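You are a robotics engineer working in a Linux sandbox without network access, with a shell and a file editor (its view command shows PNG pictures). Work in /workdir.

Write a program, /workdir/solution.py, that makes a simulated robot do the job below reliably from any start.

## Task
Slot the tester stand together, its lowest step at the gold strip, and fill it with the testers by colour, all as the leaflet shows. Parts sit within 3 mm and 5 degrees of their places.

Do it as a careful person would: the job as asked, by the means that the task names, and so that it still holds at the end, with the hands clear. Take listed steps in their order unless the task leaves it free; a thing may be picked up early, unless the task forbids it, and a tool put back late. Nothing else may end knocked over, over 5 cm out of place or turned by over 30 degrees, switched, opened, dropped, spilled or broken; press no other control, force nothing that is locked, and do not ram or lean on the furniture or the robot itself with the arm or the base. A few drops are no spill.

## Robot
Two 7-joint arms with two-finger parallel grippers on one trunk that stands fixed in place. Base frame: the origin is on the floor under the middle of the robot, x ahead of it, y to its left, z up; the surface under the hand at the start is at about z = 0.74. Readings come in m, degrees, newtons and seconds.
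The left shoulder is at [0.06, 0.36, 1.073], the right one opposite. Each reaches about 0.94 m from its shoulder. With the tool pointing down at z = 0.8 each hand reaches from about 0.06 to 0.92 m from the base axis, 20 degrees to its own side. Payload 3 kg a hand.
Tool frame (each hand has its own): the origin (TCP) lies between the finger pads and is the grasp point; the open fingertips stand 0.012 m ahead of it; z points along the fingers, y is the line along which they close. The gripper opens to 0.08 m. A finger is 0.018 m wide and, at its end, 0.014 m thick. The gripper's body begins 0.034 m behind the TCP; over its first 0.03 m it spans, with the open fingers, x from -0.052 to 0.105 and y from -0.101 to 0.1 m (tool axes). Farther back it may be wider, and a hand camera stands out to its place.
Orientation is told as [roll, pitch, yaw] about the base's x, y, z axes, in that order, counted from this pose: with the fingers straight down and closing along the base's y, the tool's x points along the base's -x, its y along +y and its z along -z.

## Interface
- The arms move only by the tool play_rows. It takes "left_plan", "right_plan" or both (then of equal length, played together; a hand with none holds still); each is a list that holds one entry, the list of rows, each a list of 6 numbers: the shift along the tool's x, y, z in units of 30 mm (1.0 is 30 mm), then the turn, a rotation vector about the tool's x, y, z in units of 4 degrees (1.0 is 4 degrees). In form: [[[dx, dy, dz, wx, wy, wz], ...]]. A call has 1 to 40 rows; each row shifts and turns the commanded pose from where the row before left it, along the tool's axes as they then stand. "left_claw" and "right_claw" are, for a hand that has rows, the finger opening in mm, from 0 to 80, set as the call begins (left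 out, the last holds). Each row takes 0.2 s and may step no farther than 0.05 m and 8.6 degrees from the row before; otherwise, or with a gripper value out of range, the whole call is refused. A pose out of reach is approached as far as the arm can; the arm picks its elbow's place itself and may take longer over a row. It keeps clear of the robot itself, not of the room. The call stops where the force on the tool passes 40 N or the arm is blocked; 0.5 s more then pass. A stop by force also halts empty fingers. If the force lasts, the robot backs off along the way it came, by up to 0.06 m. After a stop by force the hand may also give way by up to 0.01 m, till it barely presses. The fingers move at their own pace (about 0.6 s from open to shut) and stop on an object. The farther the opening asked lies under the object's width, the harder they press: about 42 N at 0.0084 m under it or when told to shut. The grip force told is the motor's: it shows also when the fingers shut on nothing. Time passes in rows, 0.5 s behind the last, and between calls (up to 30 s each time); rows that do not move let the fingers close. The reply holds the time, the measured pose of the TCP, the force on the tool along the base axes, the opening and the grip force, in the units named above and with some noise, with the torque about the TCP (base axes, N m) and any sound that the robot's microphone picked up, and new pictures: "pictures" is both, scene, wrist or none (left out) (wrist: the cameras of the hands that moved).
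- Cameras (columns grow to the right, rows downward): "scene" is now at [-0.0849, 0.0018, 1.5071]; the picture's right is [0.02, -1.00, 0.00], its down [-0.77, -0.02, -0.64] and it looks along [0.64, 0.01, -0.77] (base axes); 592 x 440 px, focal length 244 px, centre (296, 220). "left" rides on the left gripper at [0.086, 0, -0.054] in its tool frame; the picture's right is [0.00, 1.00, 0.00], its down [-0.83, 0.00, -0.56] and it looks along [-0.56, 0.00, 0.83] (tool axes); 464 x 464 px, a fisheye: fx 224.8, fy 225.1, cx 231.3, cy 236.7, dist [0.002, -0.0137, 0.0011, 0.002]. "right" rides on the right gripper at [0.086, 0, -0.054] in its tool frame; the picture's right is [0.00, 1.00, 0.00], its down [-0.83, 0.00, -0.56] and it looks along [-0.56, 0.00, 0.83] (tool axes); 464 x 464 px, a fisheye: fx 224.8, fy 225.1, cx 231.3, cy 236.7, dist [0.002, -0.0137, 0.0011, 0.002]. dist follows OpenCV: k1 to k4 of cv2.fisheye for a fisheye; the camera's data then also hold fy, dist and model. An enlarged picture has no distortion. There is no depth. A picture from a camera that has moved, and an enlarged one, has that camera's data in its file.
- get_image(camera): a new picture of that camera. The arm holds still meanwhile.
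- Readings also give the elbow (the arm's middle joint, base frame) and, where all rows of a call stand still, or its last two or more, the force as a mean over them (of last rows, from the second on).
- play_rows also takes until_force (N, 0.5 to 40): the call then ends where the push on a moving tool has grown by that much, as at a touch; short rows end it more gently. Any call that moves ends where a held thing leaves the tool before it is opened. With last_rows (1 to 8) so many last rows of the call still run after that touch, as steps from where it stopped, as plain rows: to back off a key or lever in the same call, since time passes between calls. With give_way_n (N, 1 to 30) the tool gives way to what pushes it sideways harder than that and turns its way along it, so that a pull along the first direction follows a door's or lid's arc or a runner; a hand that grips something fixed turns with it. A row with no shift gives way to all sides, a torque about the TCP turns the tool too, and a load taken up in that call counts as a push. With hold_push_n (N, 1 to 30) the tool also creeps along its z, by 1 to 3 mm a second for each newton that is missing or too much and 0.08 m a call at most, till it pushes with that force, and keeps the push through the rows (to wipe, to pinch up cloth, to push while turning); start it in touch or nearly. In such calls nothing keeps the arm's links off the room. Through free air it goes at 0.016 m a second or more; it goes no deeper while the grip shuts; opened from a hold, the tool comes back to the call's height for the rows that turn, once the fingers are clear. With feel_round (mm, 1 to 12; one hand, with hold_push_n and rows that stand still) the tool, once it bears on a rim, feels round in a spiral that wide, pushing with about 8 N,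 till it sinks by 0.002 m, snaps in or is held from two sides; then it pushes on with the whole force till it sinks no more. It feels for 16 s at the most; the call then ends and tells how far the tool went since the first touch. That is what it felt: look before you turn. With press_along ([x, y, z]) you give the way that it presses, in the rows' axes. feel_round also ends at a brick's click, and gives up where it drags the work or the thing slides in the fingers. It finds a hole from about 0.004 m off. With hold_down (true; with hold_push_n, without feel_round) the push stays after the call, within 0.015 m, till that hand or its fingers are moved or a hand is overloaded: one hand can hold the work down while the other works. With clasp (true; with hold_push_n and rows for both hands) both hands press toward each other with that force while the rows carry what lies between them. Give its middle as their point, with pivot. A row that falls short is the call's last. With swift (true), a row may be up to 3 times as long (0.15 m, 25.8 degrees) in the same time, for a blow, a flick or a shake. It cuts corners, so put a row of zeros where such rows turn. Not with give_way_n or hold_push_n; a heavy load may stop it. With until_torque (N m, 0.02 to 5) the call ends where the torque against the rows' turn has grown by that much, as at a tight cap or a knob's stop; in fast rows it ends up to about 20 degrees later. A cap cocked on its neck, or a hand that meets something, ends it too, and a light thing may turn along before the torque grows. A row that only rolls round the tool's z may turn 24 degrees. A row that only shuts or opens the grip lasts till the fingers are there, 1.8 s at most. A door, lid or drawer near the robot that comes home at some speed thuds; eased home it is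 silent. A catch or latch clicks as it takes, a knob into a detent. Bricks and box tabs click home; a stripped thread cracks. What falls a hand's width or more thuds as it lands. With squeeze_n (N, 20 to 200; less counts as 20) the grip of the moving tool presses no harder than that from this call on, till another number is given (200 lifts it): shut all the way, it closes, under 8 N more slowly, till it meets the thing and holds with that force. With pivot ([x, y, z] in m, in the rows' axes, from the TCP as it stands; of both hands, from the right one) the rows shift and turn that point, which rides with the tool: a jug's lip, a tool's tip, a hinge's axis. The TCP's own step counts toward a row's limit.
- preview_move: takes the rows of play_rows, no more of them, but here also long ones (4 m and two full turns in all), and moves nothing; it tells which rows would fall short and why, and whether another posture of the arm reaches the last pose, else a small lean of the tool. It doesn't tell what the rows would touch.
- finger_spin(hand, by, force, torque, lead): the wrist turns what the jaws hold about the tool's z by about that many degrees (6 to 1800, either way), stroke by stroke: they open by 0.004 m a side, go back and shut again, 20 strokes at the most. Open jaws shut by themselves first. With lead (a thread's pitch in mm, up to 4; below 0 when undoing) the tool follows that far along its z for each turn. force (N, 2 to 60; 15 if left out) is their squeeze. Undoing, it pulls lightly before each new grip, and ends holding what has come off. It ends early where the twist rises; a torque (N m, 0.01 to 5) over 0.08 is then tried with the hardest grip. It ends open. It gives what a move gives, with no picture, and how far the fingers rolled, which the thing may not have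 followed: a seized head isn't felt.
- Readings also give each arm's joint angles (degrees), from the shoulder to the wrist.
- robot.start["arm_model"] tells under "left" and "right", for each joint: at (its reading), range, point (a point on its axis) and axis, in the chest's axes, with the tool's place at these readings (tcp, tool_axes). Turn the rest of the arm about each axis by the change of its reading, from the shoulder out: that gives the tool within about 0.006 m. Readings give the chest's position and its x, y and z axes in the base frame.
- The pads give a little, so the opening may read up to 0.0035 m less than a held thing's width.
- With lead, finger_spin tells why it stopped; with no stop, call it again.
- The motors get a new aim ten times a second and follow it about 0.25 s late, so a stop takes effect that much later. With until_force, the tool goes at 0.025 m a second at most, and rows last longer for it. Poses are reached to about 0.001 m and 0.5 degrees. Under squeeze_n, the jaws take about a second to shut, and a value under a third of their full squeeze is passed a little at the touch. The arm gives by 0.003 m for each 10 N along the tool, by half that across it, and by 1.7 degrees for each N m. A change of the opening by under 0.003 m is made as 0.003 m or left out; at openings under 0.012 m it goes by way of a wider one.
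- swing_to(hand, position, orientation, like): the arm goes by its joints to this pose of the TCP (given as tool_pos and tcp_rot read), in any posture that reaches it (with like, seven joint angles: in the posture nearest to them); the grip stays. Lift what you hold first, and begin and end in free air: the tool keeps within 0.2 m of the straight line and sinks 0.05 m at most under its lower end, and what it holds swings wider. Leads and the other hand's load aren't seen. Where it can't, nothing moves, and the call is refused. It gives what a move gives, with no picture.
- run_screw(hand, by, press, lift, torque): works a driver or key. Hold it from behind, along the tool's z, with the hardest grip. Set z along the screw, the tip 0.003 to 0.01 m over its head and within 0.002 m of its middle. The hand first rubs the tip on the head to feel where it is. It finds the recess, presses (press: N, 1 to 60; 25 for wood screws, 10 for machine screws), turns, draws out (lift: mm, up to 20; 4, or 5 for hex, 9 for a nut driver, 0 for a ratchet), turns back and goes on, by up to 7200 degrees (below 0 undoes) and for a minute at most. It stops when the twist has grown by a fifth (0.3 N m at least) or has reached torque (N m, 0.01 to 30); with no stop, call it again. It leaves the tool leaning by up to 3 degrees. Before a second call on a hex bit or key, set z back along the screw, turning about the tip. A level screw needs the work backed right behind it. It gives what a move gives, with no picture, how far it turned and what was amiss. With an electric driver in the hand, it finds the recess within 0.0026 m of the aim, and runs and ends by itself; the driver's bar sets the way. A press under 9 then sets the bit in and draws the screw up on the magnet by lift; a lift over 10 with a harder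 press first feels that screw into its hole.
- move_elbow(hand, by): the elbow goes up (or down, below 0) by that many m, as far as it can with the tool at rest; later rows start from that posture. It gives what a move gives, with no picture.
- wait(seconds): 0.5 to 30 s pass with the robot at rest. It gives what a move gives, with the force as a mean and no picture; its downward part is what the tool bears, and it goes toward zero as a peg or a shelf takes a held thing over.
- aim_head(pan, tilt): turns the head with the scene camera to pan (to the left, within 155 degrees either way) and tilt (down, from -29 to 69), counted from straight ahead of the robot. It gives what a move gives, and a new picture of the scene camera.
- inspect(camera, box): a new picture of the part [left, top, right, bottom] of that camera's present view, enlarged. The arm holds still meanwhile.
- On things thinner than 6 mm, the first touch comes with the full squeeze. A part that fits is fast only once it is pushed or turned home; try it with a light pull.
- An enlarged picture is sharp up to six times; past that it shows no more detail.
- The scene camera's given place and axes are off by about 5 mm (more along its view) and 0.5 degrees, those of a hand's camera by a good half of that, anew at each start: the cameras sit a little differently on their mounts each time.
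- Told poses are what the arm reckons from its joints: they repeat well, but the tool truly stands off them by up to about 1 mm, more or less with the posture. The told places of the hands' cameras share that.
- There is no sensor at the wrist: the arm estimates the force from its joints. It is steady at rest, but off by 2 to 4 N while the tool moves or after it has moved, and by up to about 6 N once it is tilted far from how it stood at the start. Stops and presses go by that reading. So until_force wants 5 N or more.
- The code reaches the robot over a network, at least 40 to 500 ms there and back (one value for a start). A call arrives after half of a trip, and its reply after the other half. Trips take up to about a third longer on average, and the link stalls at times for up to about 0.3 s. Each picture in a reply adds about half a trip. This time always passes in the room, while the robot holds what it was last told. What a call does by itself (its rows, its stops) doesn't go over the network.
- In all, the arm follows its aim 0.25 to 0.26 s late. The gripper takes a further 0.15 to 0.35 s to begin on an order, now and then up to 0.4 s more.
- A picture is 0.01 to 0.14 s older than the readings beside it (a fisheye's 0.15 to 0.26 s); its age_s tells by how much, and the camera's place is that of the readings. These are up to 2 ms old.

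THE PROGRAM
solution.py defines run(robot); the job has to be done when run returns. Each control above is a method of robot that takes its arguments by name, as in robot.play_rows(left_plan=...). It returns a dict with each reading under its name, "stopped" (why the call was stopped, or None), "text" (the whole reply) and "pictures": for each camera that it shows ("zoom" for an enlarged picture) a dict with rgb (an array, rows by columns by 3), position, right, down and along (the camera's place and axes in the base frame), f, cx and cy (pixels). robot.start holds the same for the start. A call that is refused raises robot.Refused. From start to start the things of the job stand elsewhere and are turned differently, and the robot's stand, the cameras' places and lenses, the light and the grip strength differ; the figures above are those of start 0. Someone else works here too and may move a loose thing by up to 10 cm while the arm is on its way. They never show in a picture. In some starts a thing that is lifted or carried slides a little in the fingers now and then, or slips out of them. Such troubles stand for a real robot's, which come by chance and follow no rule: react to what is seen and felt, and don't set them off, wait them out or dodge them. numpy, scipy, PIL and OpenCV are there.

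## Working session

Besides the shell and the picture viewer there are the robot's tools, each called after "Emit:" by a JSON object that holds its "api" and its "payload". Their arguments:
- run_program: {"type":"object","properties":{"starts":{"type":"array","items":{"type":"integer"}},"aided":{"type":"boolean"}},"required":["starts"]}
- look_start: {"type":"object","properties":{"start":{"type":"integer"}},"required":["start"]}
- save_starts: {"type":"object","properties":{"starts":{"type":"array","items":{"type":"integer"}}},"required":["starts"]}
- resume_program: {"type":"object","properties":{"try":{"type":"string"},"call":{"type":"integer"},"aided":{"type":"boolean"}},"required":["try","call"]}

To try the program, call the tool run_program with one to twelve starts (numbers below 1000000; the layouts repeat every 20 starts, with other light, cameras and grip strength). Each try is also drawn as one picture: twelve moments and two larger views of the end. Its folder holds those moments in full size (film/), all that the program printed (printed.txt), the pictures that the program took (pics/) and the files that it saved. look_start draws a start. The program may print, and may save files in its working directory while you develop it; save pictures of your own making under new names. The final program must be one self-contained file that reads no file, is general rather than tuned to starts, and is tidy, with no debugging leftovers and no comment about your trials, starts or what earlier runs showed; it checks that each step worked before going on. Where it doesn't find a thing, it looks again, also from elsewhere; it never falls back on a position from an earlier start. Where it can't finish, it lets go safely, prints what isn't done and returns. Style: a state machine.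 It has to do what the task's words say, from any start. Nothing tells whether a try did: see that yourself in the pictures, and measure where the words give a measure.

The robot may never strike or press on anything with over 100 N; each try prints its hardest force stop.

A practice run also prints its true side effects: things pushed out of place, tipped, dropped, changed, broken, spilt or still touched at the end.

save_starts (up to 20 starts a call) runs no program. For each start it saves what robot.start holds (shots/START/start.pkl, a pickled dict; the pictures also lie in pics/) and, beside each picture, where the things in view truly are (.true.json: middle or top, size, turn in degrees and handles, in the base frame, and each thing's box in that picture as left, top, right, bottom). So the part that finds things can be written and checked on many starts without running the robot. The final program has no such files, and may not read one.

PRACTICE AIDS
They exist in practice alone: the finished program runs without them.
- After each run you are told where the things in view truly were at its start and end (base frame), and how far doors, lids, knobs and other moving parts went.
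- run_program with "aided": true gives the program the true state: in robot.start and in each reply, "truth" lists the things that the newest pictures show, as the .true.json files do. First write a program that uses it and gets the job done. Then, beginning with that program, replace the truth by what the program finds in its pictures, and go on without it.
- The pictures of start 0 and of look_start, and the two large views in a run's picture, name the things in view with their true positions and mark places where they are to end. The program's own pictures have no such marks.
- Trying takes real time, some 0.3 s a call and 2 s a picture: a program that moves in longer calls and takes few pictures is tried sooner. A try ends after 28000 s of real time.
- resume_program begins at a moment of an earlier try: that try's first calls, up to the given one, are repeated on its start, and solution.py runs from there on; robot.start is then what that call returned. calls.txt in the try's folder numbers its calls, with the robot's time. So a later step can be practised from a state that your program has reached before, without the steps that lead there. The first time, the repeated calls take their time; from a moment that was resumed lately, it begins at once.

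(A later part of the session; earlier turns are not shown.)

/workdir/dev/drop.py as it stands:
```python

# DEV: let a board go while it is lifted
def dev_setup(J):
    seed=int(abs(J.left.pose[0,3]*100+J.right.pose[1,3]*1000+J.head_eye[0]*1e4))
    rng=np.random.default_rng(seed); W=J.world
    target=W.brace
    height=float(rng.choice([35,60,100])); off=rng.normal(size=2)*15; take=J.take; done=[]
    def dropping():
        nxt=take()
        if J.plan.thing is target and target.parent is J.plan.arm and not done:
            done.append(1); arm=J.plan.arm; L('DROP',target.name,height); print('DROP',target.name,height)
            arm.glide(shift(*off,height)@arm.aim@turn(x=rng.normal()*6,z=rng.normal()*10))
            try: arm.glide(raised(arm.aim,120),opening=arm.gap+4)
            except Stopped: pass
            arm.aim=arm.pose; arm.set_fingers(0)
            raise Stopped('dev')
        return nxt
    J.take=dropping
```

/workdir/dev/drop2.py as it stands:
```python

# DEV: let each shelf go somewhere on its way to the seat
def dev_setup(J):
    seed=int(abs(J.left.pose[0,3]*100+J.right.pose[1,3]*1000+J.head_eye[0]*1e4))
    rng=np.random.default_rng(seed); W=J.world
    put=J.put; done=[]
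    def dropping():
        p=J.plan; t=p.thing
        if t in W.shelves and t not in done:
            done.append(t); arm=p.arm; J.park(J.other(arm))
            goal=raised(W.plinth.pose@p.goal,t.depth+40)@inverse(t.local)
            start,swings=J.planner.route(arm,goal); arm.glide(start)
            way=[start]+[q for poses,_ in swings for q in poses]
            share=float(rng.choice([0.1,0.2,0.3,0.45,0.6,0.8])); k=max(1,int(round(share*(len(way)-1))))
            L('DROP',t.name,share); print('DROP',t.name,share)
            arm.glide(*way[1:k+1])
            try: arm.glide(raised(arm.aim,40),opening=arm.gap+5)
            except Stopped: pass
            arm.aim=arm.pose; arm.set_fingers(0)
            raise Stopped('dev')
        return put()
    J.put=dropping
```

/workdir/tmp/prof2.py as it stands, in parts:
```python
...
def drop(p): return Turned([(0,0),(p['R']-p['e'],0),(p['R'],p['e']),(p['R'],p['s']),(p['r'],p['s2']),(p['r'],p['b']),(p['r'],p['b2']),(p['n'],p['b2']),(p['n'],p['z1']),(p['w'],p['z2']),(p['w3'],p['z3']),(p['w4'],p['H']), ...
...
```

```bash
cd /workdir; cat dev/near.sh; ls runs | sed 's/_start.*//' | uniq -c | tr '\n' ' '; echo; for d in runs/0[1-5]*_start*; do if [ -f $d/log.txt ] && ! grep -q " DROP " $d/log.txt; then s=${d##*start}; if [ $s -ge 20 ]; then n=$(grep -E "STATE search" $d/log.txt | wc -l); if [ $n -gt 0 ]; then echo "$d $(grep -E 'DROPPED|find .* near' $d/log.txt | grep -E 'DROPPED' | awk '{print $4" "$5" "$6}' | uniq | tr '\n' ';') | $(tail -1 $d/printed.txt | cut -c1-60)"; fi; fi; fi; done | tail -60
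```

```text
#!/bin/bash
# near.sh NNN: every failed step with the line before it, low calibrations, force stops
for d in /workdir/runs/$1_*; do echo "== $(basename $d) $(tail -1 $d/log.txt | cut -c1-12) $(head -1 $d/printed.txt | cut -c1-80)"
sed 's/  */ /g' $d/log.txt | awk '/ camera .*q 0\.[0-7]|STOP the force on the tool passed|blocked|Traceback|left the/{print "  !",substr($0,1,150)} /STATE (take|put|check|draw|hand|lay|search|review)/{st=$4} /find .* False|SLIDE .* False|HOLD False/{why=$0} /STATE failed/{print "  ",$2,st,$5,$6,"<-",substr(why,1,80); why=""}' | head -${2:-14}
done
      1 002       1 003       1 004       1 005       1 006       1 007      10 008       1 009       4 010       2 011       4 012       4 013       1 014       1 015       4 016       1 017       1 018      12 019       1 020       1 021      12 022       1 023      12 024       1 025       1 026       1 027       1 028       1 029      12 030      12 031       8 032      12 033       1 034       4 035       4 036       1 037       6 038       2 039       1 040       2 041      12 042       8 043       8 044       8 045      12 046      12 047       1 048       1 049      12 050       1 051       6 052       1 053       6 054      12 055      12 056      12 057      12 058 
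runs/016_start84  | Not done: header sign, pink spray, purple spray, teal spray,
runs/016_start85  | Not done: orange dropper
runs/019_start100  | Not done: teal spray
runs/019_start107  | The stand is built and filled.
runs/021_start85  | The stand is built and filled.
runs/022_start112  | The stand is built and filled.
runs/022_start114  | The stand is built and filled.
runs/022_start118  | The stand is built and filled.
runs/024_start146  | Not done: cross brace, pot shelf, middle shelf, top shelf, h
runs/026_start135  | Not done: pink spray, blue dropper
runs/027_start135  | Not done: pink spray
runs/030_start144  | The stand is built and filled.
runs/030_start145  | Not done: green pot
runs/030_start147  | The stand is built and filled.
runs/030_start155  | Not done: white pot
runs/033_start145  | The stand is built and filled.
runs/033_start158  | Not done: top shelf, header sign, pink spray, purple spray, 
runs/033_start304  | The stand is built and filled.
runs/033_start305  | The stand is built and filled.
runs/034_start158 top shelf True; | Not done: pink spray, purple spray, teal spray, black spray,
runs/042_start310 left cheek True; | Not done: left cheek, right cheek, cross brace, pot shelf, m
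runs/042_start311  | The stand is built and filled.
runs/042_start312  | The stand is built and filled.
runs/042_start321 header sign True;pot shelf True; | The stand is built and filled.
runs/046_start320 teal spray False;black spray False;brown dropper False;red dropper False;orange dropper False;blue dropper False; | Not done: pink spray, teal spray, black spray, brown dropper
runs/046_start325 purple spray True;teal spray True; | Not done: pink spray, purple spray, green pot
runs/046_start329  | The stand is built and filled.
runs/046_start330  | Not done: purple spray, teal spray, black spray, brown dropp
runs/046_start335 cross brace False;cross brace True; | Not done: cross brace, pot shelf, middle shelf, top shelf, h
runs/046_start336 pot shelf True; | Not done: pink spray
runs/047_start320 right cheek False; | Not done: right cheek, cross brace, pot shelf, middle shelf,
runs/047_start329 pot shelf True; | The stand is built and filled.
runs/048_start320 right cheek True;header sign True; | Not done: cross brace, pot shelf, middle shelf, top shelf, h
runs/050_start340 header sign True; | Not done: blue dropper
runs/050_start348 middle shelf True; | The stand is built and filled.
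runs/050_start350 top shelf True; | The stand is built and filled.
runs/050_start351  | The stand is built and filled.
runs/055_start354 top shelf True; | The stand is built and filled.
runs/055_start355  | Not done: white pot
runs/055_start363 top shelf True; | The stand is built and filled.
runs/056_start364 header sign True;white pot True; | The stand is built and filled.
runs/056_start367 cross brace True;green pot True; | The stand is built and filled.
runs/056_start375 green pot True; | The stand is built and filled.
runs/057_start381 pot shelf True; | The stand is built and filled.
runs/057_start384 white pot True; | The stand is built and filled.
```

```bash
cd /workdir; cat dev/parts_only.py dev/build.sh dev/sum.sh dev/lg.sh; python3 - <<'EOF'
a=open('/workdir/dev/drop.py').read().replace('def dev_setup','def setup_a')
b=open('/workdir/dev/drop2.py').read().replace('def dev_setup','def setup_b').replace("if t in W.shelves and t not in done:","if t in W.shelves[1:] and t not in done:").replace("[0.1,0.2,0.3,0.45,0.6,0.8]","[0.3,0.6,0.7,0.8,0.9]")
open('/workdir/dev/drop4.py','w').write(a+b+"\ndef dev_setup(J): setup_a(J); setup_b(J)\n")
EOF
dev/build.sh dev/log.py dev/parts_only.py dev/drop4.py
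```

```text
_waiting=World.waiting
def waiting(self):
    w=_waiting(self)
    return w if (w and not w[0].is_round) else []
World.waiting=waiting
#!/bin/bash
# usage: build.sh [extra dev files...]
cd /workdir; cat src/*.py "$@" > solution.py; python3 -c "import ast;ast.parse(open('solution.py').read())" && wc -l solution.py
#!/bin/bash
# summary of the logs of run NNN
for d in /workdir/runs/$1_*; do echo "== $(basename $d) $(tail -1 $d/log.txt | cut -c1-12)"; grep -E "${2:-SLIDE.* False |SLID |SEATED.*(q 0.[0-4]|h ([4-9]|[0-9][0-9]))|HOLD|STOP the force on the tool passed|left the|STATE (failed|recover|search|draw|set_aside)|REFUSED|Traceback|Error|False *near$|DROPPED|heard|sound|thud}" $d/log.txt | cut -c1-${3:-170} | head -${4:-25}; done
#!/bin/bash
# lg.sh RUN START FROM TO [width]: the log between two calls
awk -v a=$3 -v b=$4 '{n=substr($2,2)+0} n>=a && n<=b' /workdir/runs/$1_start$2/log.txt | sed 's/stops so far: [0-9]*, the hardest at [0-9]* N//; s/  */ /g' | cut -c1-${5:-150}
2390 solution.py
```

Emit:
{"api": "run_program", "payload": {"starts": [2,3,4,5,8,11,12,14], "aided": true}}

```text
start 2: the program ran to its end; ended at 530 s after 261 calls; force stops 0; side effects: none; picture: runs/059_start2/film.png
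truly, at the start (base frame, m): stand plinth middle [0.591, 0.016, 0.753], turned -101.0 degrees; stepped cheek middle [0.59, -0.181, 0.82], turned 2.0 degrees; stepped cheek middle [0.592, -0.231, 0.82], turned 2.0 degrees; cross brace middle [0.594, -0.281, 0.766], turned 2.0 degrees; header sign middle [0.596, -0.331, 0.801], turned 2.0 degrees; tester pot middle [0.433, -0.407, 0.76], turned -12.0 degrees; tester pot middle [0.34, 0.242, 0.76], turned -74.0 degrees; tester pot middle [0.373, -0.21, 0.76], turned 105.0 degrees; pot shelf middle [0.589, 0.322, 0.746], turned -1.0 degrees; tester dropper middle [0.413, 0.209, 0.784], turned -92.0 degrees; tester dropper middle [0.642, -0.395, 0.784], turned -61.0 degrees; tester dropper middle [0.346, -0.117, 0.784], turned 28.0 degrees; tester dropper middle [0.413, -0.121, 0.784], turned 5.0 degrees; bottle shelf middle [0.589, 0.222, 0.746], turned 2.0 degrees; tester spray middle [0.41, -0.046, 0.784], turned -177.0 degrees; tester spray middle [0.513, -0.436, 0.784], turned -116.0 degrees
truly, at the end (base frame, m): stand plinth middle [0.591, 0.016, 0.753], turned -101.0 degrees; stepped cheek middle [0.618, 0.121, 0.826], turned -11.0 degrees; stepped cheek middle [0.575, -0.091, 0.826], turned -11.0 degrees; cross brace middle [0.601, 0.014, 0.797], turned -101.0 degrees; header sign middle [0.681, -0.003, 0.92], turned 79.0 degrees; tester pot middle [0.433, -0.407, 0.76], turned -12.0 degrees; tester pot middle [0.34, 0.242, 0.76], turned -74.0 degrees; tester pot middle [0.373, -0.21, 0.76], turned 105.0 degrees; pot shelf middle [0.525, 0.029, 0.792], turned 79.0 degrees; tester dropper middle [0.413, 0.209, 0.784], turned -92.0 degrees; tester dropper middle [0.642, -0.395, 0.784], turned -61.0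 degrees; tester dropper middle [0.346, -0.117, 0.784], turned 28.0 degrees; tester dropper middle [0.413, -0.121, 0.784], turned 5.0 degrees; bottle shelf middle [0.639, 0.006, 0.856], turned -101.0 degrees; tester spray middle [0.41, -0.046, 0.784], turned -177.0 degrees; tester spray middle [0.513, -0.436, 0.784], turned -116.0 degrees
DROP cross brace 35.0
DROP middle shelf 0.3
DROP top shelf 0.9
Not done: pink spray, purple spray, teal spray, black spray, brown dropper, red dropper, orange dropper, blue dropper, white pot, yellow pot, green pot

start 3: the program ran to its end; ended at 588 s after 284 calls; force stops 0; side effects: none; picture: runs/059_start3/film.png
truly, at the start (base frame, m): stand plinth middle [0.606, 0.054, 0.753], turned 82.0 degrees; stepped cheek middle [0.585, -0.135, 0.82], turned 0.0 degrees; stepped cheek middle [0.585, -0.185, 0.82], turned 0.0 degrees; cross brace middle [0.585, -0.235, 0.766], turned 0.0 degrees; header sign middle [0.585, -0.285, 0.801], turned 0.0 degrees; tester pot middle [0.366, -0.243, 0.76], turned 164.0 degrees; tester pot middle [0.414, 0.079, 0.76], turned 178.0 degrees; tester pot middle [0.397, -0.157, 0.76], turned -120.0 degrees; pot shelf middle [0.578, 0.356, 0.746], turned -2.0 degrees; tester dropper middle [0.402, 0.309, 0.784], turned -134.0 degrees; tester dropper middle [0.412, -0.337, 0.784], turned -33.0 degrees; tester dropper middle [0.361, -0.091, 0.784], turned -93.0 degrees; tester dropper middle [0.431, -0.042, 0.784], turned 69.0 degrees; bottle shelf middle [0.566, 0.257, 0.746], turned -4.0 degrees; tester spray middle [0.409, 0.016, 0.784], turned 133.0 degrees; tester spray middle [0.624, -0.36, 0.784], turned -44.0 degrees
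truly, at the end (base frame, m): stand plinth middle [0.607, 0.054, 0.753], turned 83.0 degrees; stepped cheek middle [0.588, -0.053, 0.826], turned 173.0 degrees; stepped cheek middle [0.616, 0.161, 0.826], turned 173.0 degrees; cross brace middle [0.597, 0.055, 0.797], turned -97.0 degrees; header sign middle [0.516, 0.065, 0.92], turned -97.0 degrees; tester pot middle [0.366, -0.243, 0.76], turned 164.0 degrees; tester pot middle [0.414, 0.079, 0.76], turned 178.0 degrees; tester pot middle [0.397, -0.157, 0.76], turned -120.0 degrees; pot shelf middle [0.675, 0.045, 0.792], turned -97.0 degrees; tester dropper middle [0.402, 0.309, 0.784], turned -134.0 degrees; tester dropper middle [0.412, -0.337, 0.784], turned -33.0 degrees; tester dropper middle [0.361, -0.091, 0.784], turned -93.0 degrees; tester dropper middle [0.431, -0.042, 0.784], turned 69.0 degrees; bottle shelf middle [0.617, 0.052, 0.824], turned -98.0 degrees; tester spray middle [0.409, 0.016, 0.784], turned 133.0 degrees; tester spray middle [0.624, -0.36, 0.784], turned -44.0 degrees
DROP cross brace 35.0
DROP middle shelf 0.3
DROP top shelf 0.6
Not done: pink spray, purple spray, teal spray, black spray, brown dropper, red dropper, orange dropper, blue dropper, white pot, yellow pot, green pot

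start 4: the program ran to its end; ended at 523 s after 288 calls; force stops 0; side effects: none; picture: runs/059_start4/film.png
truly, at the start (base frame, m): stand plinth middle [0.592, -0.071, 0.753], turned -86.0 degrees; stepped cheek middle [0.632, -0.265, 0.82], turned -1.0 degrees; stepped cheek middle [0.631, -0.315, 0.82], turned -1.0 degrees; cross brace middle [0.629, -0.365, 0.766], turned -1.0 degrees; header sign middle [0.628, -0.415, 0.801], turned -1.0 degrees; tester pot middle [0.422, -0.031, 0.76], turned 132.0 degrees; tester pot middle [0.355, 0.161, 0.76], turned -76.0 degrees; tester pot middle [0.347, -0.376, 0.76], turned 179.0 degrees; pot shelf middle [0.604, 0.214, 0.746], turned 0.0 degrees; tester dropper middle [0.401, 0.284, 0.784], turned -179.0 degrees; tester dropper middle [0.407, -0.422, 0.784], turned -167.0 degrees; tester dropper middle [0.33, -0.268, 0.784], turned 80.0 degrees; tester dropper middle [0.373, 0.098, 0.784], turned -157.0 degrees; bottle shelf middle [0.567, 0.128, 0.746], turned -2.0 degrees; tester spray middle [0.424, -0.296, 0.784], turned 43.0 degrees; tester spray middle [0.353, -0.158, 0.784], turned 22.0 degrees
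truly, at the end (base frame, m): stand plinth middle [0.592, -0.071, 0.753], turned -86.0 degrees; stepped cheek middle [0.59, 0.037, 0.826], turned 4.0 degrees; stepped cheek middle [0.605, -0.179, 0.826], turned 4.0 degrees; cross brace middle [0.603, -0.071, 0.797], turned 94.0 degrees; header sign middle [0.684, -0.065, 0.92], turned 94.0 degrees; tester pot middle [0.422, -0.031, 0.76], turned 132.0 degrees; tester pot middle [0.355, 0.161, 0.76], turned -76.0 degrees; tester pot middle [0.347, -0.376, 0.76], turned 179.0 degrees; pot shelf middle [0.525, -0.076, 0.792], turned 94.0 degrees; tester dropper middle [0.401, 0.284, 0.784], turned -179.0 degrees; tester dropper middle [0.407, -0.422, 0.784], turned -167.0 degrees; tester dropper middle [0.33, -0.268, 0.784], turned 80.0 degrees; tester dropper middle [0.373, 0.098, 0.784], turned -157.0 degrees; bottle shelf middle [0.583, -0.072, 0.824], turned 94.0 degrees; tester spray middle [0.424, -0.296, 0.784], turned 43.0 degrees; tester spray middle [0.353, -0.158, 0.784], turned 22.0 degrees
DROP cross brace 100.0
DROP middle shelf 0.9
DROP top shelf 0.6
Not done: pink spray, purple spray, teal spray, black spray, brown dropper, red dropper, orange dropper, blue dropper, white pot, yellow pot, green pot

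start 5: the program ran to its end; ended at 548 s after 291 calls; force stops 0; side effects: none; picture: runs/059_start5/film.png
truly, at the start (base frame, m): stand plinth middle [0.597, 0.009, 0.753], turned -97.0 degrees; stepped cheek middle [0.617, -0.207, 0.82], turned 3.0 degrees; stepped cheek middle [0.619, -0.257, 0.82], turned 3.0 degrees; cross brace middle [0.621, -0.307, 0.766], turned 3.0 degrees; header sign middle [0.624, -0.357, 0.801], turned 3.0 degrees; tester pot middle [0.418, -0.169, 0.76], turned 30.0 degrees; tester pot middle [0.471, 0.387, 0.76], turned -69.0 degrees; tester pot middle [0.43, -0.333, 0.76], turned 40.0 degrees; pot shelf middle [0.58, 0.306, 0.746], turned -1.0 degrees; tester dropper middle [0.375, 0.309, 0.784], turned 77.0 degrees; tester dropper middle [0.374, -0.233, 0.784], turned 12.0 degrees; tester dropper middle [0.379, 0.141, 0.784], turned 161.0 degrees; tester dropper middle [0.405, -0.053, 0.784], turned -148.0 degrees; bottle shelf middle [0.586, 0.216, 0.746], turned -6.0 degrees; tester spray middle [0.329, 0.001, 0.784], turned -26.0 degrees; tester spray middle [0.328, -0.108, 0.784], turned 114.0 degrees
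truly, at the end (base frame, m): stand plinth middle [0.597, 0.009, 0.753], turned -96.0 degrees; stepped cheek middle [0.615, 0.116, 0.826], turned -6.0 degrees; stepped cheek middle [0.59, -0.099, 0.826], turned -6.0 degrees; cross brace middle [0.607, 0.008, 0.797], turned -97.0 degrees; header sign middle [0.689, -0.001, 0.92], turned 84.0 degrees; tester pot middle [0.418, -0.169, 0.76], turned 30.0 degrees; tester pot middle [0.471, 0.387, 0.76], turned -69.0 degrees; tester pot middle [0.43, -0.333, 0.76], turned 40.0 degrees; pot shelf middle [0.53, 0.016, 0.792], turned 84.0 degrees; tester dropper middle [0.375, 0.309, 0.784], turned 77.0 degrees; tester dropper middle [0.374, -0.233, 0.784], turned 12.0 degrees; tester dropper middle [0.379, 0.141, 0.784], turned 161.0 degrees; tester dropper middle [0.405, -0.053, 0.784], turned -148.0 degrees; bottle shelf middle [0.645, 0.003, 0.856], turned 84.0 degrees; tester spray middle [0.329, 0.001, 0.784], turned -26.0 degrees; tester spray middle [0.328, -0.108, 0.784], turned 114.0 degrees
DROP cross brace 35.0
DROP middle shelf 0.6
DROP top shelf 0.8
Not done: pink spray, purple spray, teal spray, black spray, brown dropper, red dropper, orange dropper, blue dropper, white pot, yellow pot, green pot

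start 8: the program ran to its end; ended at 328 s after 209 calls; force stops 0; side effects: stand brace is still touched; picture: runs/059_start8/film.png
truly, at the start (base frame, m): stand plinth middle [0.613, -0.032, 0.753], turned -84.0 degrees; stepped cheek middle [0.596, -0.229, 0.82], turned -1.0 degrees; stepped cheek middle [0.595, -0.279, 0.82], turned -1.0 degrees; cross brace middle [0.594, -0.329, 0.766], turned -1.0 degrees; header sign middle [0.593, -0.379, 0.801], turned -1.0 degrees; tester pot middle [0.419, -0.149, 0.76], turned 37.0 degrees; tester pot middle [0.405, 0.095, 0.76], turned -83.0 degrees; tester pot middle [0.348, -0.245, 0.76], turned 59.0 degrees; pot shelf middle [0.551, 0.276, 0.746], turned 0.0 degrees; tester dropper middle [0.401, 0.212, 0.784], turned 150.0 degrees; tester dropper middle [0.765, -0.443, 0.784], turned 167.0 degrees; tester dropper middle [0.367, 0.348, 0.784], turned 18.0 degrees; tester dropper middle [0.36, -0.02, 0.784], turned 141.0 degrees; bottle shelf middle [0.586, 0.175, 0.746], turned -3.0 degrees; tester spray middle [0.333, 0.112, 0.784], turned -16.0 degrees; tester spray middle [0.464, -0.501, 0.784], turned -48.0 degrees
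truly, at the end (base frame, m): stand plinth middle [0.613, -0.032, 0.753], turned -84.0 degrees; stepped cheek middle [0.608, 0.076, 0.826], turned 6.0 degrees; stepped cheek middle [0.629, -0.139, 0.826], turned 6.0 degrees; cross brace middle [0.396, 0.567, 1.144], turned 138.0 degrees; header sign middle [0.62, 0.576, 0.795], turned -180.0 degrees; tester pot middle [0.419, -0.149, 0.76], turned 37.0 degrees; tester pot middle [0.405, 0.095, 0.76], turned -83.0 degrees; tester pot middle [0.348, -0.245, 0.76], turned 59.0 degrees; pot shelf middle [0.551, 0.276, 0.746], turned 0.0 degrees; tester dropper middle [0.401, 0.212, 0.784], turned 150.0 degrees; tester dropper middle [0.765, -0.443, 0.784], turned 167.0 degrees; tester dropper middle [0.367, 0.348, 0.784], turned 18.0 degrees; tester dropper middle [0.36, -0.02, 0.784], turned 141.0 degrees; bottle shelf middle [0.586, 0.175, 0.746], turned -3.0 degrees; tester spray middle [0.333, 0.112, 0.784], turned -16.0 degrees; tester spray middle [0.464, -0.501, 0.784], turned -48.0 degrees
DROP cross brace 100.0
Not done: cross brace, pot shelf, middle shelf, top shelf, header sign, pink spray, purple spray, teal spray, black spray, brown dropper, red dropper, orange dropper, blue dropper, white pot, yellow pot, green pot

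start 11: the program ran to its end; ended at 440 s after 195 calls; force stops 0; side effects: none; picture: runs/059_start11/film.png
truly, at the start (base frame, m): stand plinth middle [0.571, 0.074, 0.753], turned -91.0 degrees; stepped cheek middle [0.568, -0.104, 0.82], turned -1.0 degrees; stepped cheek middle [0.567, -0.154, 0.82], turned -1.0 degrees; cross brace middle [0.567, -0.204, 0.766], turned -1.0 degrees; header sign middle [0.566, -0.254, 0.801], turned -1.0 degrees; tester pot middle [0.348, -0.343, 0.76], turned -50.0 degrees; tester pot middle [0.388, 0.333, 0.76], turned -71.0 degrees; tester pot middle [0.541, -0.355, 0.76], turned -126.0 degrees; pot shelf middle [0.599, 0.345, 0.746], turned -2.0 degrees; tester dropper middle [0.404, 0.399, 0.784], turned -51.0 degrees; tester dropper middle [0.727, -0.377, 0.784], turned -26.0 degrees; tester dropper middle [0.384, 0.082, 0.784], turned 112.0 degrees; tester dropper middle [0.339, -0.157, 0.784], turned 93.0 degrees; bottle shelf middle [0.567, 0.259, 0.746], turned 1.0 degrees; tester spray middle [0.343, 0.451, 0.784], turned -124.0 degrees; tester spray middle [0.377, -0.274, 0.784], turned -12.0 degrees
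truly, at the end (base frame, m): stand plinth middle [0.571, 0.074, 0.753], turned -91.0 degrees; stepped cheek middle [0.579, 0.182, 0.826], turned -2.0 degrees; stepped cheek middle [0.573, -0.034, 0.826], turned -2.0 degrees; cross brace middle [0.581, 0.074, 0.797], turned -92.0 degrees; header sign middle [0.621, -0.55, 0.795], turned -180.0 degrees; tester pot middle [0.348, -0.343, 0.76], turned -50.0 degrees; tester pot middle [0.388, 0.333, 0.76], turned -71.0 degrees; tester pot middle [0.541, -0.355, 0.76], turned -126.0 degrees; pot shelf middle [0.504, 0.076, 0.792], turned 88.0 degrees; tester dropper middle [0.404, 0.399, 0.784], turned -51.0 degrees; tester dropper middle [0.727, -0.377, 0.784], turned -26.0 degrees; tester dropper middle [0.384, 0.082, 0.784], turned 112.0 degrees; tester dropper middle [0.339, -0.157, 0.784], turned 93.0 degrees; bottle shelf middle [0.567, 0.259, 0.746], turned 1.0 degrees; tester spray middle [0.343, 0.451, 0.784], turned -124.0 degrees; tester spray middle [0.377, -0.274, 0.784], turned -12.0 degrees
DROP cross brace 60.0
DROP middle shelf 0.7
Not done: middle shelf, top shelf, header sign, pink spray, purple spray, teal spray, black spray, brown dropper, red dropper, orange dropper, blue dropper, white pot, yellow pot, green pot

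start 12: the program ran to its end; ended at 570 s after 297 calls; force stops 0; side effects: none; picture: runs/059_start12/film.png
truly, at the start (base frame, m): stand plinth middle [0.711, -0.055, 0.753], turned -94.0 degrees; stepped cheek middle [0.73, -0.243, 0.82], turned -2.0 degrees; stepped cheek middle [0.728, -0.293, 0.82], turned -2.0 degrees; cross brace middle [0.726, -0.343, 0.766], turned -2.0 degrees; header sign middle [0.724, -0.393, 0.801], turned -2.0 degrees; tester pot middle [0.524, -0.293, 0.76], turned 112.0 degrees; tester pot middle [0.514, 0.035, 0.76], turned 54.0 degrees; tester pot middle [0.684, -0.507, 0.76], turned -111.0 degrees; pot shelf middle [0.685, 0.255, 0.746], turned 0.0 degrees; tester dropper middle [0.5, 0.396, 0.784], turned -51.0 degrees; tester dropper middle [0.437, -0.289, 0.784], turned 110.0 degrees; tester dropper middle [0.463, 0.254, 0.784], turned -34.0 degrees; tester dropper middle [0.514, -0.08, 0.784], turned 135.0 degrees; bottle shelf middle [0.642, 0.162, 0.746], turned -10.0 degrees; tester spray middle [0.47, 0.142, 0.784], turned 156.0 degrees; tester spray middle [0.433, -0.36, 0.784], turned 166.0 degrees
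truly, at the end (base frame, m): stand plinth middle [0.711, -0.055, 0.753], turned -93.0 degrees; stepped cheek middle [0.723, 0.053, 0.826], turned -3.0 degrees; stepped cheek middle [0.71, -0.163, 0.826], turned -3.0 degrees; cross brace middle [0.722, -0.055, 0.797], turned -93.0 degrees; header sign middle [0.803, -0.06, 0.92], turned 86.0 degrees; tester pot middle [0.524, -0.293, 0.76], turned 112.0 degrees; tester pot middle [0.514, 0.035, 0.76], turned 54.0 degrees; tester pot middle [0.684, -0.507, 0.76], turned -111.0 degrees; pot shelf middle [0.644, -0.051, 0.792], turned 87.0 degrees; tester dropper middle [0.5, 0.396, 0.784], turned -51.0 degrees; tester dropper middle [0.437, -0.289, 0.784], turned 110.0 degrees; tester dropper middle [0.463, 0.254, 0.784], turned -34.0 degrees; tester dropper middle [0.514, -0.08, 0.784], turned 135.0 degrees; bottle shelf middle [0.759, -0.058, 0.856], turned 86.0 degrees; tester spray middle [0.47, 0.142, 0.784], turned 156.0 degrees; tester spray middle [0.433, -0.36, 0.784], turned 166.0 degrees
DROP cross brace 35.0
DROP middle shelf 0.6
DROP top shelf 0.6
Not done: pink spray, purple spray, teal spray, black spray, brown dropper, red dropper, orange dropper, blue dropper, white pot, yellow pot, green pot

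start 14: the program ran to its end; ended at 541 s after 290 calls; force stops 0; side effects: none; picture: runs/059_start14/film.png
truly, at the start (base frame, m): stand plinth middle [0.649, -0.038, 0.753], turned -92.0 degrees; stepped cheek middle [0.65, -0.238, 0.82], turned 6.0 degrees; stepped cheek middle [0.655, -0.288, 0.82], turned 6.0 degrees; cross brace middle [0.66, -0.338, 0.766], turned 6.0 degrees; header sign middle [0.665, -0.388, 0.801], turned 6.0 degrees; tester pot middle [0.461, -0.042, 0.76], turned -29.0 degrees; tester pot middle [0.484, 0.047, 0.76], turned -168.0 degrees; tester pot middle [0.411, -0.292, 0.76], turned -173.0 degrees; pot shelf middle [0.611, 0.235, 0.746], turned 10.0 degrees; tester dropper middle [0.433, 0.419, 0.784], turned -33.0 degrees; tester dropper middle [0.44, -0.413, 0.784], turned 98.0 degrees; tester dropper middle [0.447, 0.126, 0.784], turned -22.0 degrees; tester dropper middle [0.398, -0.003, 0.784], turned -102.0 degrees; bottle shelf middle [0.652, 0.144, 0.746], turned 0.0 degrees; tester spray middle [0.632, 0.437, 0.784], turned 58.0 degrees; tester spray middle [0.437, -0.208, 0.784], turned -48.0 degrees
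truly, at the end (base frame, m): stand plinth middle [0.649, -0.038, 0.753], turned -92.0 degrees; stepped cheek middle [0.658, 0.07, 0.826], turned -2.0 degrees; stepped cheek middle [0.651, -0.146, 0.826], turned -2.0 degrees; cross brace middle [0.66, -0.038, 0.797], turned 88.0 degrees; header sign middle [0.741, -0.041, 0.92], turned 88.0 degrees; tester pot middle [0.461, -0.042, 0.76], turned -29.0 degrees; tester pot middle [0.484, 0.047, 0.76], turned -168.0 degrees; tester pot middle [0.411, -0.292, 0.76], turned -173.0 degrees; pot shelf middle [0.582, -0.036, 0.792], turned 88.0 degrees; tester dropper middle [0.433, 0.419, 0.784], turned -33.0 degrees; tester dropper middle [0.44, -0.413, 0.784], turned 98.0 degrees; tester dropper middle [0.447, 0.126, 0.784], turned -22.0 degrees; tester dropper middle [0.398, -0.003, 0.784], turned -102.0 degrees; bottle shelf middle [0.64, -0.038, 0.824], turned 88.0 degrees; tester spray middle [0.632, 0.437, 0.784], turned 58.0 degrees; tester spray middle [0.437, -0.208, 0.784], turned -48.0 degrees
DROP cross brace 60.0
DROP middle shelf 0.6
DROP top shelf 0.9
Not done: pink spray, purple spray, teal spray, black spray, brown dropper, red dropper, orange dropper, blue dropper, white pot, yellow pot, green pot
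```

```bash
cd /workdir; for s in 8 11; do echo == $s; grep -vE "  fit |   LOOK|SIDE" runs/059_start$s/log.txt | awk '/ DROP /{p=1} p' | grep -E "STATE|DROP|STOP|HOLD|SLID|SEATED" | sed 's/  */ /g' | cut -c1-130 | head -70; done; dev/near.sh 059 6
```

```text
== 8
171.7 #99 DROP cross brace 100.0
175.4 #102 STATE recover
177.0 #103 STATE failed cross brace
177.0 #103 STATE choose
177.0 #103 STATE search
189.6 #112 SEATED cross brace q 0.21 h 1.5
189.6 #112 DROPPED cross brace True [ 600.8 -326.3 762.8 -13.2 121. -119.9]
189.6 #112 STATE choose
189.6 #112 STATE take cross brace right turn 180 grip [3] seating False
216.2 #118 STATE choose
216.2 #118 STATE lay_down
230.3 #126 STATE choose
230.3 #126 STATE hand_over
258.4 #144 STATE recover
260.0 #145 STATE choose
260.0 #145 STATE put cross brace left turn 0 grip [0] seating True
264.1 #150 STATE recover
265.7 #151 STATE failed cross brace
265.7 #151 STATE choose
265.7 #151 STATE put cross brace left turn 0 grip [0] seating True
269.9 #156 STATE recover
271.5 #157 STATE failed cross brace
271.5 #157 STATE choose
271.5 #157 STATE put cross brace left turn 0 grip [0] seating True
275.6 #162 STATE recover
277.2 #163 STATE failed cross brace
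277.2 #163 STATE choose
277.2 #163 STATE put cross brace left turn 0 grip [0] seating True
281.3 #168 STATE recover
282.9 #169 STATE failed cross brace
282.9 #169 STATE choose
282.9 #169 STATE put cross brace left turn 0 grip [0] seating True
287.1 #174 STATE recover
288.6 #175 STATE failed cross brace
288.6 #175 STATE choose
288.6 #175 STATE put cross brace left turn 0 grip [0] seating True
292.9 #180 STATE recover
294.5 #181 STATE failed cross brace
294.5 #181 STATE choose
294.5 #181 STATE put cross brace left turn 0 grip [0] seating True
298.8 #186 STATE recover
300.4 #187 STATE failed cross brace
300.4 #187 STATE choose
300.4 #187 STATE put cross brace left turn 0 grip [0] seating True
304.6 #192 STATE recover
306.1 #193 STATE failed cross brace
306.1 #193 STATE choose
306.1 #193 STATE put cross brace left turn 0 grip [0] seating True
310.3 #198 STATE recover
311.9 #199 STATE failed cross brace
311.9 #199 STATE choose
311.9 #199 STATE finish
311.9 #199 STATE lay_down
316.6 #204 STATE recover
318.1 #205 STATE failed cross brace
318.1 #205 STATE choose
318.1 #205 STATE finish
328.3 #209 STATE report
== 11
184.0 #91 DROP cross brace 60.0
187.6 #94 STATE recover
189.3 #95 STATE failed cross brace
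189.3 #95 STATE choose
189.3 #95 STATE search
207.7 #105 SEATED cross brace q 0.21 h 0.5
207.7 #105 DROPPED cross brace True [ 568.8 -172.5 759.6 0.6 1.2 178.8]
207.7 #105 STATE choose
207.7 #105 STATE take cross brace left turn 180 grip [0] seating True
236.2 #112 STATE put cross brace left turn 180 grip [0] seating True
242.8 #115 SEATED left cheek q 0.65 h 0.5
242.8 #115 SEATED right cheek q 0.75 h 1.2
250.2 #120 SEATED left cheek q 0.76 h 1.1
250.2 #120 SEATED right cheek q 0.67 h 1.1
259.3 #127 SLIDE cross brace l True end-home [-0.1 0.3 -2. ] miss -2.1 fails 1
261.6 #128 STATE check
264.8 #131 SEATED cross brace q 0.89 h -0.3
264.8 #131 STATE choose
264.8 #131 STATE take pot shelf left turn 180 grip [0] seating True
277.9 #138 STATE put pot shelf left turn 180 grip [0] seating True
294.1 #147 SLIDE pot shelf l True end-home [-0.3 -0.3 0.1] miss 0.2 fails 0
296.8 #148 STATE check
298.5 #149 SEATED pot shelf q 0.96 h 0.4
298.5 #149 STATE choose
298.5 #149 STATE take middle shelf left turn 180 grip [0] seating True
314.0 #157 DROP middle shelf 0.7
319.8 #160 STATE recover
321.6 #161 STATE failed middle shelf
321.6 #161 STATE choose
321.6 #161 STATE search
337.6 #170 SEATED middle shelf q 0.29 h 0.5
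337.6 #170 DROPPED middle shelf True [ 500.9 271.7 789.8 111.9 -135.4 32.7]
337.6 #170 STATE choose
337.6 #170 STATE choose
337.6 #170 STATE choose
337.6 #170 STATE choose
337.6 #170 STATE choose
337.6 #170 STATE search
374.7 #179 SEATED middle shelf q 0.32 h 0.7
374.7 #179 DROPPED middle shelf True [ 500.9 271.9 789.6 111.7 -135.3 31.9]
374.7 #179 STATE choose
374.7 #179 STATE choose
374.7 #179 STATE choose
374.7 #179 STATE choose
374.7 #179 STATE choose
374.7 #179 STATE search
409.0 #188 SEATED middle shelf q 0.29 h 0.3
409.0 #188 DROPPED middle shelf True [ 501. 271.8 789.5 112. -135.4 32.7]
409.0 #188 STATE choose
409.0 #188 STATE choose
409.0 #188 STATE choose
409.0 #188 STATE choose
409.0 #188 STATE finish
409.0 #188 STATE lay_down
437.2 #194 STATE choose
437.2 #194 STATE finish
440.0 #195 STATE report
== 059_start11 440.0 #195 S DROP cross brace 60.0
   #95 take cross brace <- 
   #161 take middle shelf <- 
== 059_start12 569.2 #297 S DROP cross brace 35.0
   #104 take cross brace <- 
   #182 take middle shelf <- 
  ! 383.9 #200 swing l 0 [701.9 -54.9 976.2] [-0.1 0.1 -3.9] F [-0.4 1.1 -2. ] gap 0.0 STOP the held thing left the tool heard: thud | stopped (left hand)
   #201 put middle shelf <- 
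   #241 take top shelf <- 
== 059_start14 540.6 #290 S DROP cross brace 60.0
   #104 take cross brace <- 
   #187 take middle shelf <- 
   #227 take top shelf <- 
== 059_start2 529.5 #261 S DROP cross brace 35.0
   #92 take cross brace <- 
   #158 take middle shelf <- 
   #196 take top shelf <- 
   #223 put top shelf <- 465.8 #221 SLIDE top shelf l False end-home [ 0.4 -1. 5.8] miss 11.3 fails 1
== 059_start3 587.6 #284 S DROP cross brace 35.0
   #47 put left cheek <- 118.4 #46 SLIDE left cheek r False end-home [ 2.5 0.1 14.7] miss 21.2 fails 0
   #63 put left cheek <- 140.9 #62 SLIDE left cheek r False end-home [ 4.5 -0.4 14.7] miss 20.8 fails 1
   #128 take cross brace <- 
   #194 take middle shelf <- 
   #232 take top shelf <- 
== 059_start4 523.1 #288 S DROP cross brace 100.0
   #103 take cross brace <- 
   #186 take middle shelf <- 
   #227 take top shelf <- 
== 059_start5 548.1 #291 S DROP cross brace 35.0
   #104 take cross brace <- 
   #182 take middle shelf <- 
  ! 372.6 #198 play_ l 4 [546.6 200.7 950.4] [ -3.6 -7. -69.1] F [-0.5 0.8 -0.8] gap 0.0 STOP the held thing left the tool 
   #199 put middle shelf <- 
   #237 take top shelf <- 
== 059_start8 328.3 #209 S DROP cross brace 100.0
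   #103 take cross brace <- 
   #151 put cross brace <- 
   #157 put cross brace <- 
   #163 put cross brace <- 
   #169 put cross brace <- 
   #175 put cross brace <- 
```

View /workdir/runs/059_start11/film.png

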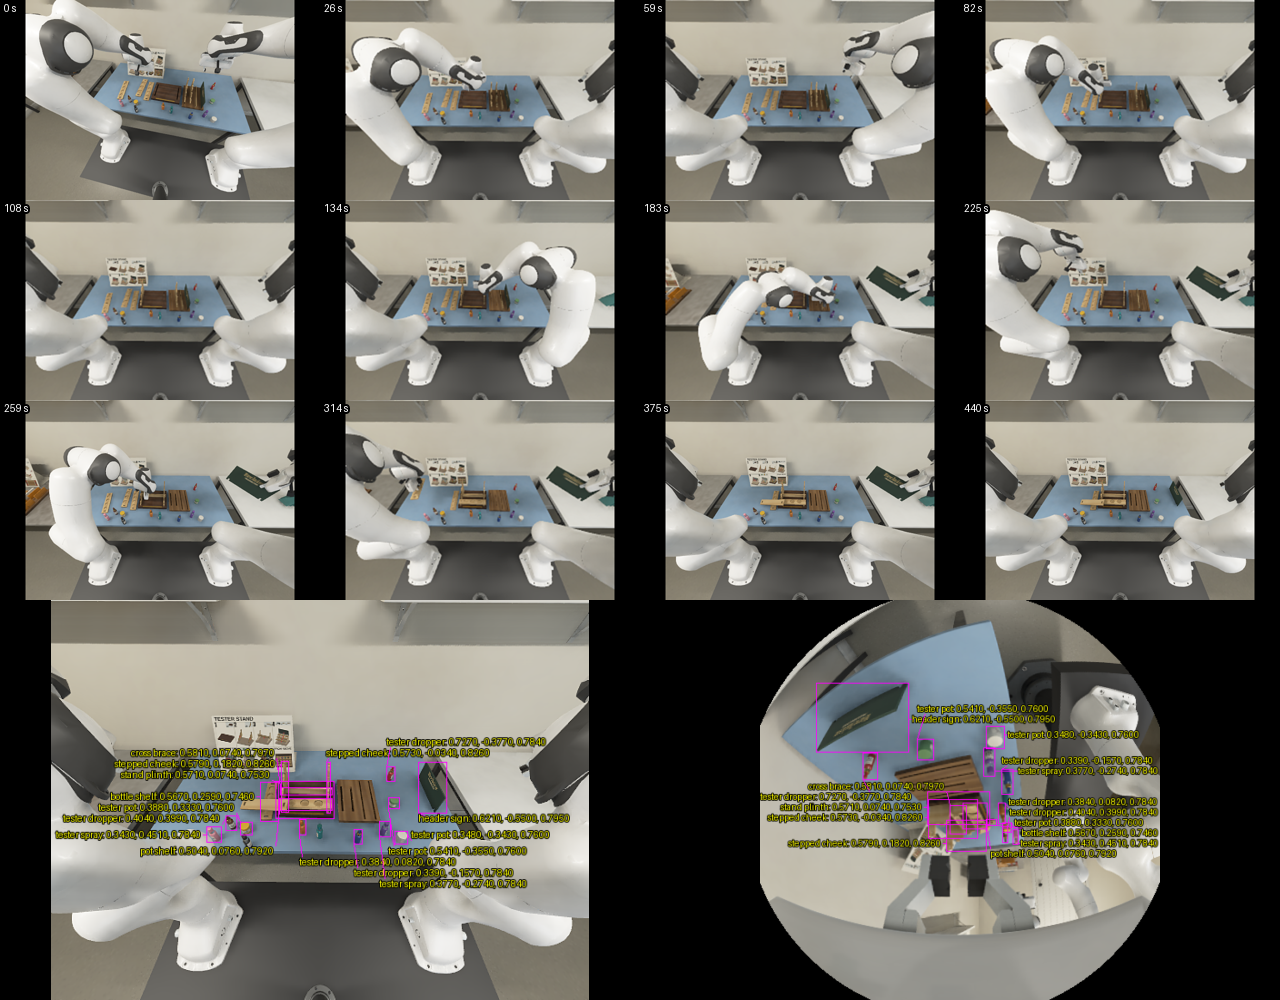

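```bash
cd /workdir; dev/lg.sh 059 8 126 157 200 | grep -v "  fit\| fit "; sed -n '140,152p' runs/059_start8/calls.txt | cut -c1-260; cat src/30_kinematics.py
```

```text
230.3 #126 play_ l 3 [566.1 574.2 880.5] [ 0.2 -19.7 0.3] F [ 0.8 -0.1 -1.2] gap 9.7 
230.3 #126 STATE choose
230.3 #126 STATE hand_over
233.0 #127 swing l 0 [ 359.3 599.6 1130.1] [ 0.3 -27.9 -72. ] F [-0.1 1. -0.9] gap 9.7 
233.0 #128 REFUSED swing_to it found no way there; nothing moved
239.1 #129 play_ r 27 [404.8 -26.6 979.9] [-89.8 0. 30.3] F [ 0.6 3.1 -2.6] gap 38.9 
240.3 #130 play_ r 3 [404.4 -26.4 979.8] [-89.7 0.1 30.2] F [ 0.4 3.7 -2.2] gap 38.9 
240.3 #130 LOOK right 130
241.3 #131 play_ l 2 [ 359.7 599.5 1130. ] [ 0.2 -27.9 -71.9] F [-0.2 0.7 0. ] gap 9.7 
241.3 #131 LOOK left 131
241.3 #132 SIDE left 132 f 814
245.4 #133 swing l 0 [ 514.7 25.4 1089.7] [ -0.5 -0.1 -150. ] F [ 0. 0.1 -0.3] gap 9.7 
246.8 #134 play_ l 4 {'left_claw': 24.0} [ 515. 25.7 1029.6] [ -0.5 -0.1 -150. ] F [-0.3 0.2 -0.7] gap 23.8 
246.8 #134 LOOK left 134
247.9 #135 play_ l 2 [ 513.5 24.8 1026.2] [ -0.5 -0.1 -150.5] F [-0.3 1. 0.4] gap 23.8 
249.9 #136 play_ l 1 {'until_force': 10} [513.7 24.5 990.1] [ -0.5 -0.1 -150.5] F [-0.1 -0.2 0.6] gap 23.8 
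251.1 #137 play_ l 1 {'left_claw': 0.0} [513.6 24.5 989.8] [ -0.4 -0.1 -150.5] F [-0.1 -0.3 0.5] gap 5.8 
252.2 #138 play_ r 1 {'right_claw': 64.0} [404.6 -26.6 979.8] [-90. 0. 30.1] F [ 0.8 2.8 -3. ] gap 63.8 
253.4 #139 play_ r 3 [354.4 60. 979.3] [-90. 0.1 30.1] F [ 0.5 1.8 -2.3] gap 63.8 
255.3 #140 play_ r 6 [ 354.7 60. 1125.3] [-89.9 0. 30.1] F [ 1.1 2.2 -2.9] gap 63.8 right hand out of reach, approached as far as the arm can: row 4 (row 4: the arm would meet the other arm; short by 
256.4 #141 play_ r 2 [ 354.5 60.1 1125.3] [-90. 0. 30.1] F [ 1. 2.3 -2.7] gap 63.8 right hand out of reach, approached as far as the arm can: row 1 (row 1: the arm would meet the other arm; short by 0
257.5 #142 play_ r 2 [ 354.5 60.1 1125.2] [-90. 0. 30.1] F [ 1. 2.2 -2.8] gap 63.8 right hand out of reach, approached as far as the arm can: row 1 (row 1: the arm would meet the other arm; short by 0
257.5 #143 REFUSED swing_to it found no way there; nothing moved
258.4 #144 play_ r 13 [ 354.6 60.1 1125.3] [-90. 0. 30.1] F [ 0.9 2.3 -2.8] gap 63.8 right hand out of reach, approached as far as the arm can: row 1 (row 1: the arm would meet the other arm; short by
258.4 #144 STATE recover
260.0 #145 STATE choose
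260.0 #145 STATE put cross brace left turn 0 grip [0] seating True
261.1 #146 play_ r 2 [ 354.6 60.1 1125.2] [-90. 0. 30.1] F [ 0.9 2.2 -2.7] gap 63.8 right hand out of reach, approached as far as the arm can: row 1 (row 1: the arm would meet the other arm; short by 
262.2 #147 play_ r 2 [ 354.6 60.1 1125.3] [-90. 0. 30.1] F [ 0.9 2.1 -2.8] gap 63.8 right hand out of reach, approached as far as the arm can: row 1 (row 1: the arm would meet the other arm; short by 
263.2 #148 play_ r 2 [ 354.6 60.1 1125.2] [-90. 0. 30.1] F [ 0.9 2.3 -2.8] gap 63.8 right hand out of reach, approached as far as the arm can: row 1 (row 1: the arm would meet the other arm; short by 
263.2 #149 REFUSED swing_to it found no way there; nothing moved
264.1 #150 play_ r 13 [ 354.6 60.1 1125.2] [-90. 0. 30.1] F [ 0.9 2.2 -2.9] gap 63.8 right hand out of reach, approached as far as the arm can: row 1 (row 1: the arm would meet the other arm; short by
264.1 #150 STATE recover
265.7 #151 STATE failed cross brace
265.7 #151 STATE choose
265.7 #151 STATE put cross brace left turn 0 grip [0] seating True
266.8 #152 play_ r 2 [ 354.6 60.1 1125.2] [-90. 0. 30.1] F [ 0.9 2.2 -2.8] gap 63.8 right hand out of reach, approached as far as the arm can: row 1 (row 1: the arm would meet the other arm; short by 
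267.9 #153 play_ r 2 [ 354.5 60.1 1125.3] [-90. 0. 30.1] F [ 1. 2.2 -2.8] gap 63.8 right hand out of reach, approached as far as the arm can: row 1 (row 1: the arm would meet the other arm; short by 0
269.0 #154 play_ r 2 [ 354.5 60.1 1125.3] [-90. 0. 30.1] F [ 0.9 2.2 -2.8] gap 63.8 right hand out of reach, approached as far as the arm can: row 1 (row 1: the arm would meet the other arm; short by 
269.0 #155 REFUSED swing_to it found no way there; nothing moved
269.9 #156 play_ r 13 [ 354.6 60.1 1125.2] [-90. 0. 30.1] F [ 1. 2.2 -2.8] gap 63.8 right hand out of reach, approached as far as the arm can: row 1 (row 1: the arm would meet the other arm; short by 
269.9 #156 STATE recover
271.5 #157 STATE failed cross brace
271.5 #157 STATE choose
271.5 #157 STATE put cross brace left turn 0 grip [0] seating True
140 256.4 s play_rows
141 257.5 s play_rows
142 258.4 s play_rows
143 260.0 s wait
144 261.1 s play_rows
145 262.2 s play_rows
146 263.2 s play_rows
147 264.1 s play_rows
148 265.7 s wait
149 266.8 s play_rows
150 267.9 s play_rows
151 269.0 s play_rows
152 269.9 s play_rows

# ---------------------------------------------------------------------------------------------------
# The hand and the arm as geometry
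# ---------------------------------------------------------------------------------------------------

DOWN = turn(y=180)  # the tool with its fingers straight down, closing along y, its camera toward -x
PALM = [box(-18, 18, -101, 101, -105, -34), box(-52, -18, -17, 17, -81, -45)]
CAMERA_AND_WRIST = [box(75, 110, -13, 13, -81, -47), box(18, 85, -13, 13, -102, -72), cylinder(90, -150, -108),
                    cylinder(50, -260, -150)]


def fingers(opening):
    return [box(-9, 9, side * opening / 2, side * (opening / 2 + thickness), *span)
            for side in (-1, 1) for thickness, span in ((14.5, (-12, 12)), (21, (-22, -12)), (26, (-34, -22)))]


@cache
def hand_skin(opening):
    return np.concatenate([solid.skin(7) for solid in fingers(opening)]
                          + [solid.skin(12) for solid in PALM + CAMERA_AND_WRIST])


def tool_pose(position, yaw=0.0, lean=0.0):
    """The tool pointing down, turned by yaw, with the hand leaning toward its camera's side."""
    return shift(*position) @ turn(z=yaw) @ turn(y=-lean) @ DOWN


class Chain:
    """An arm's joints; works on many postures at once."""
    LIMB_RADIUS = 58

    def __init__(self, model, chest):
        self.rest = np.array(model["at"], float)
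        self.axes = unit(model["axis"]) @ chest[:3, :3].T
        self.points = apply(chest, np.array(model["point"]) * 1000)
        self.low, self.high = np.array(model["range"], float).T
        axes = Rotation.from_matrix(np.array(model["tool_axes"]).T).as_matrix()
        self.tool = chest @ frame(np.array(model["tcp"]) * 1000, axes)
        self.shoulder = self.points[0]
        self.upper_arm = cylinder(165, -90, 340).moved(frame(self.shoulder))  # with the room kept free round it

    def forward(self, joints):
        """The tool's poses, and each joint's axis and point."""
        pose = np.tile(np.eye(4), (len(joints), 1, 1))
        axes, points = [], []
        for axis, point, angle in zip(self.axes, self.points, np.radians(joints - self.rest).T):
            axes.append(pose[:, :3, :3] @ axis)
            points.append(pose[:, :3, :3] @ point + pose[:, :3, 3])
            step = np.tile(np.eye(4), (len(joints), 1, 1))
            step[:, :3, :3] = Rotation.from_rotvec(angle[:, None] * axis).as_matrix()
            step[:, :3, 3] = point - step[:, :3, :3] @ point
            pose = pose @ step
        return pose @ self.tool, np.stack(axes, 1), np.stack(points, 1)

    def limbs(self, joints):
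        """The middles of balls that fill the forearm, with its bulge at one side of the wrist."""
        _, axes, points = self.forward(joints)
        line = points[:, 3, None] + (points[:, 4] - points[:, 3])[:, None] * np.linspace(0, 1, 7)[:, None]
        return np.concatenate([line, line[:, -2:] + 72 * np.sign(self.axes[0, 2]) * axes[:, 5, None]], 1)

    def limb_gaps(self, joints, solids):
        return clearance(self.limbs(joints), solids) - self.LIMB_RADIUS

    def first_guess(self, poses):
        """Elbow-up postures that face the poses, with the last joint turned to suit them."""
        offset = poses[:, :3, 3] - 200 * poses[:, :3, 2] - self.shoulder
        joints = np.tile([0.0, 25, 0, 95, 0, 60, 0], (len(poses), 1))
        joints[:, 0] = np.degrees(np.arctan2(offset[:, 1], offset[:, 0])) * np.sign(self.axes[0, 2])
        tools, axes, _ = self.forward(joints)
        across = np.cross(tools[:, :3, 1], poses[:, :3, 1])
        roll = np.degrees(np.arctan2((across * axes[:, 6]).sum(1), (tools[:, :3, 1] * poses[:, :3, 1]).sum(1)))
        middle = (self.low[6] + self.high[6]) / 2
        joints[:, 6] = (roll - middle + 180) % 360 - 180 + middle
        return joints

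    def solve(self, poses, guess=None):
        """Postures for the poses, upright or near the guess, and the room to the joints' ends; < 0 if out of reach."""
        poses = np.asarray(poses)
        joints = self.first_guess(poses) if guess is None else np.array(np.broadcast_to(guess, (len(poses), 7)))
        low = np.maximum(self.low, [-180, -180, -180, 30, -180, -180, -360])
        upright = np.array([0, 0, 0.25, 0, 0.05, 0, 0]) * (guess is None)
        for step in range(30):
            tools, axes, points = self.forward(joints)
            twist = Rotation.from_matrix(poses[:, :3, :3] @ tools[:, :3, :3].transpose(0, 2, 1)).as_rotvec()
            error = np.c_[(poses[:, :3, 3] - tools[:, :3, 3]) / 300, twist]
            jacobian = np.concatenate([np.cross(axes, tools[:, None, :3, 3] - points) / 300, axes], 2)
            solver = jacobian @ np.linalg.inv(jacobian.transpose(0, 2, 1) @ jacobian + 0.002 * np.eye(6))
            crowding = np.maximum(low + 25 - joints, 0) - np.maximum(joints + 25 - self.high, 0)
            wish = np.radians(0.8 * crowding - upright * joints)[..., None] * (step < 24)
            change = wish + solver @ (error[..., None] - jacobian.transpose(0, 2, 1) @ wish)
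            joints += np.clip(np.degrees(change[..., 0]), -20, 20)
        room = np.minimum(joints - low, self.high - joints).min(1)
        return joints, np.where(np.abs(error).max(1) < 0.003, room, -99.0)
```

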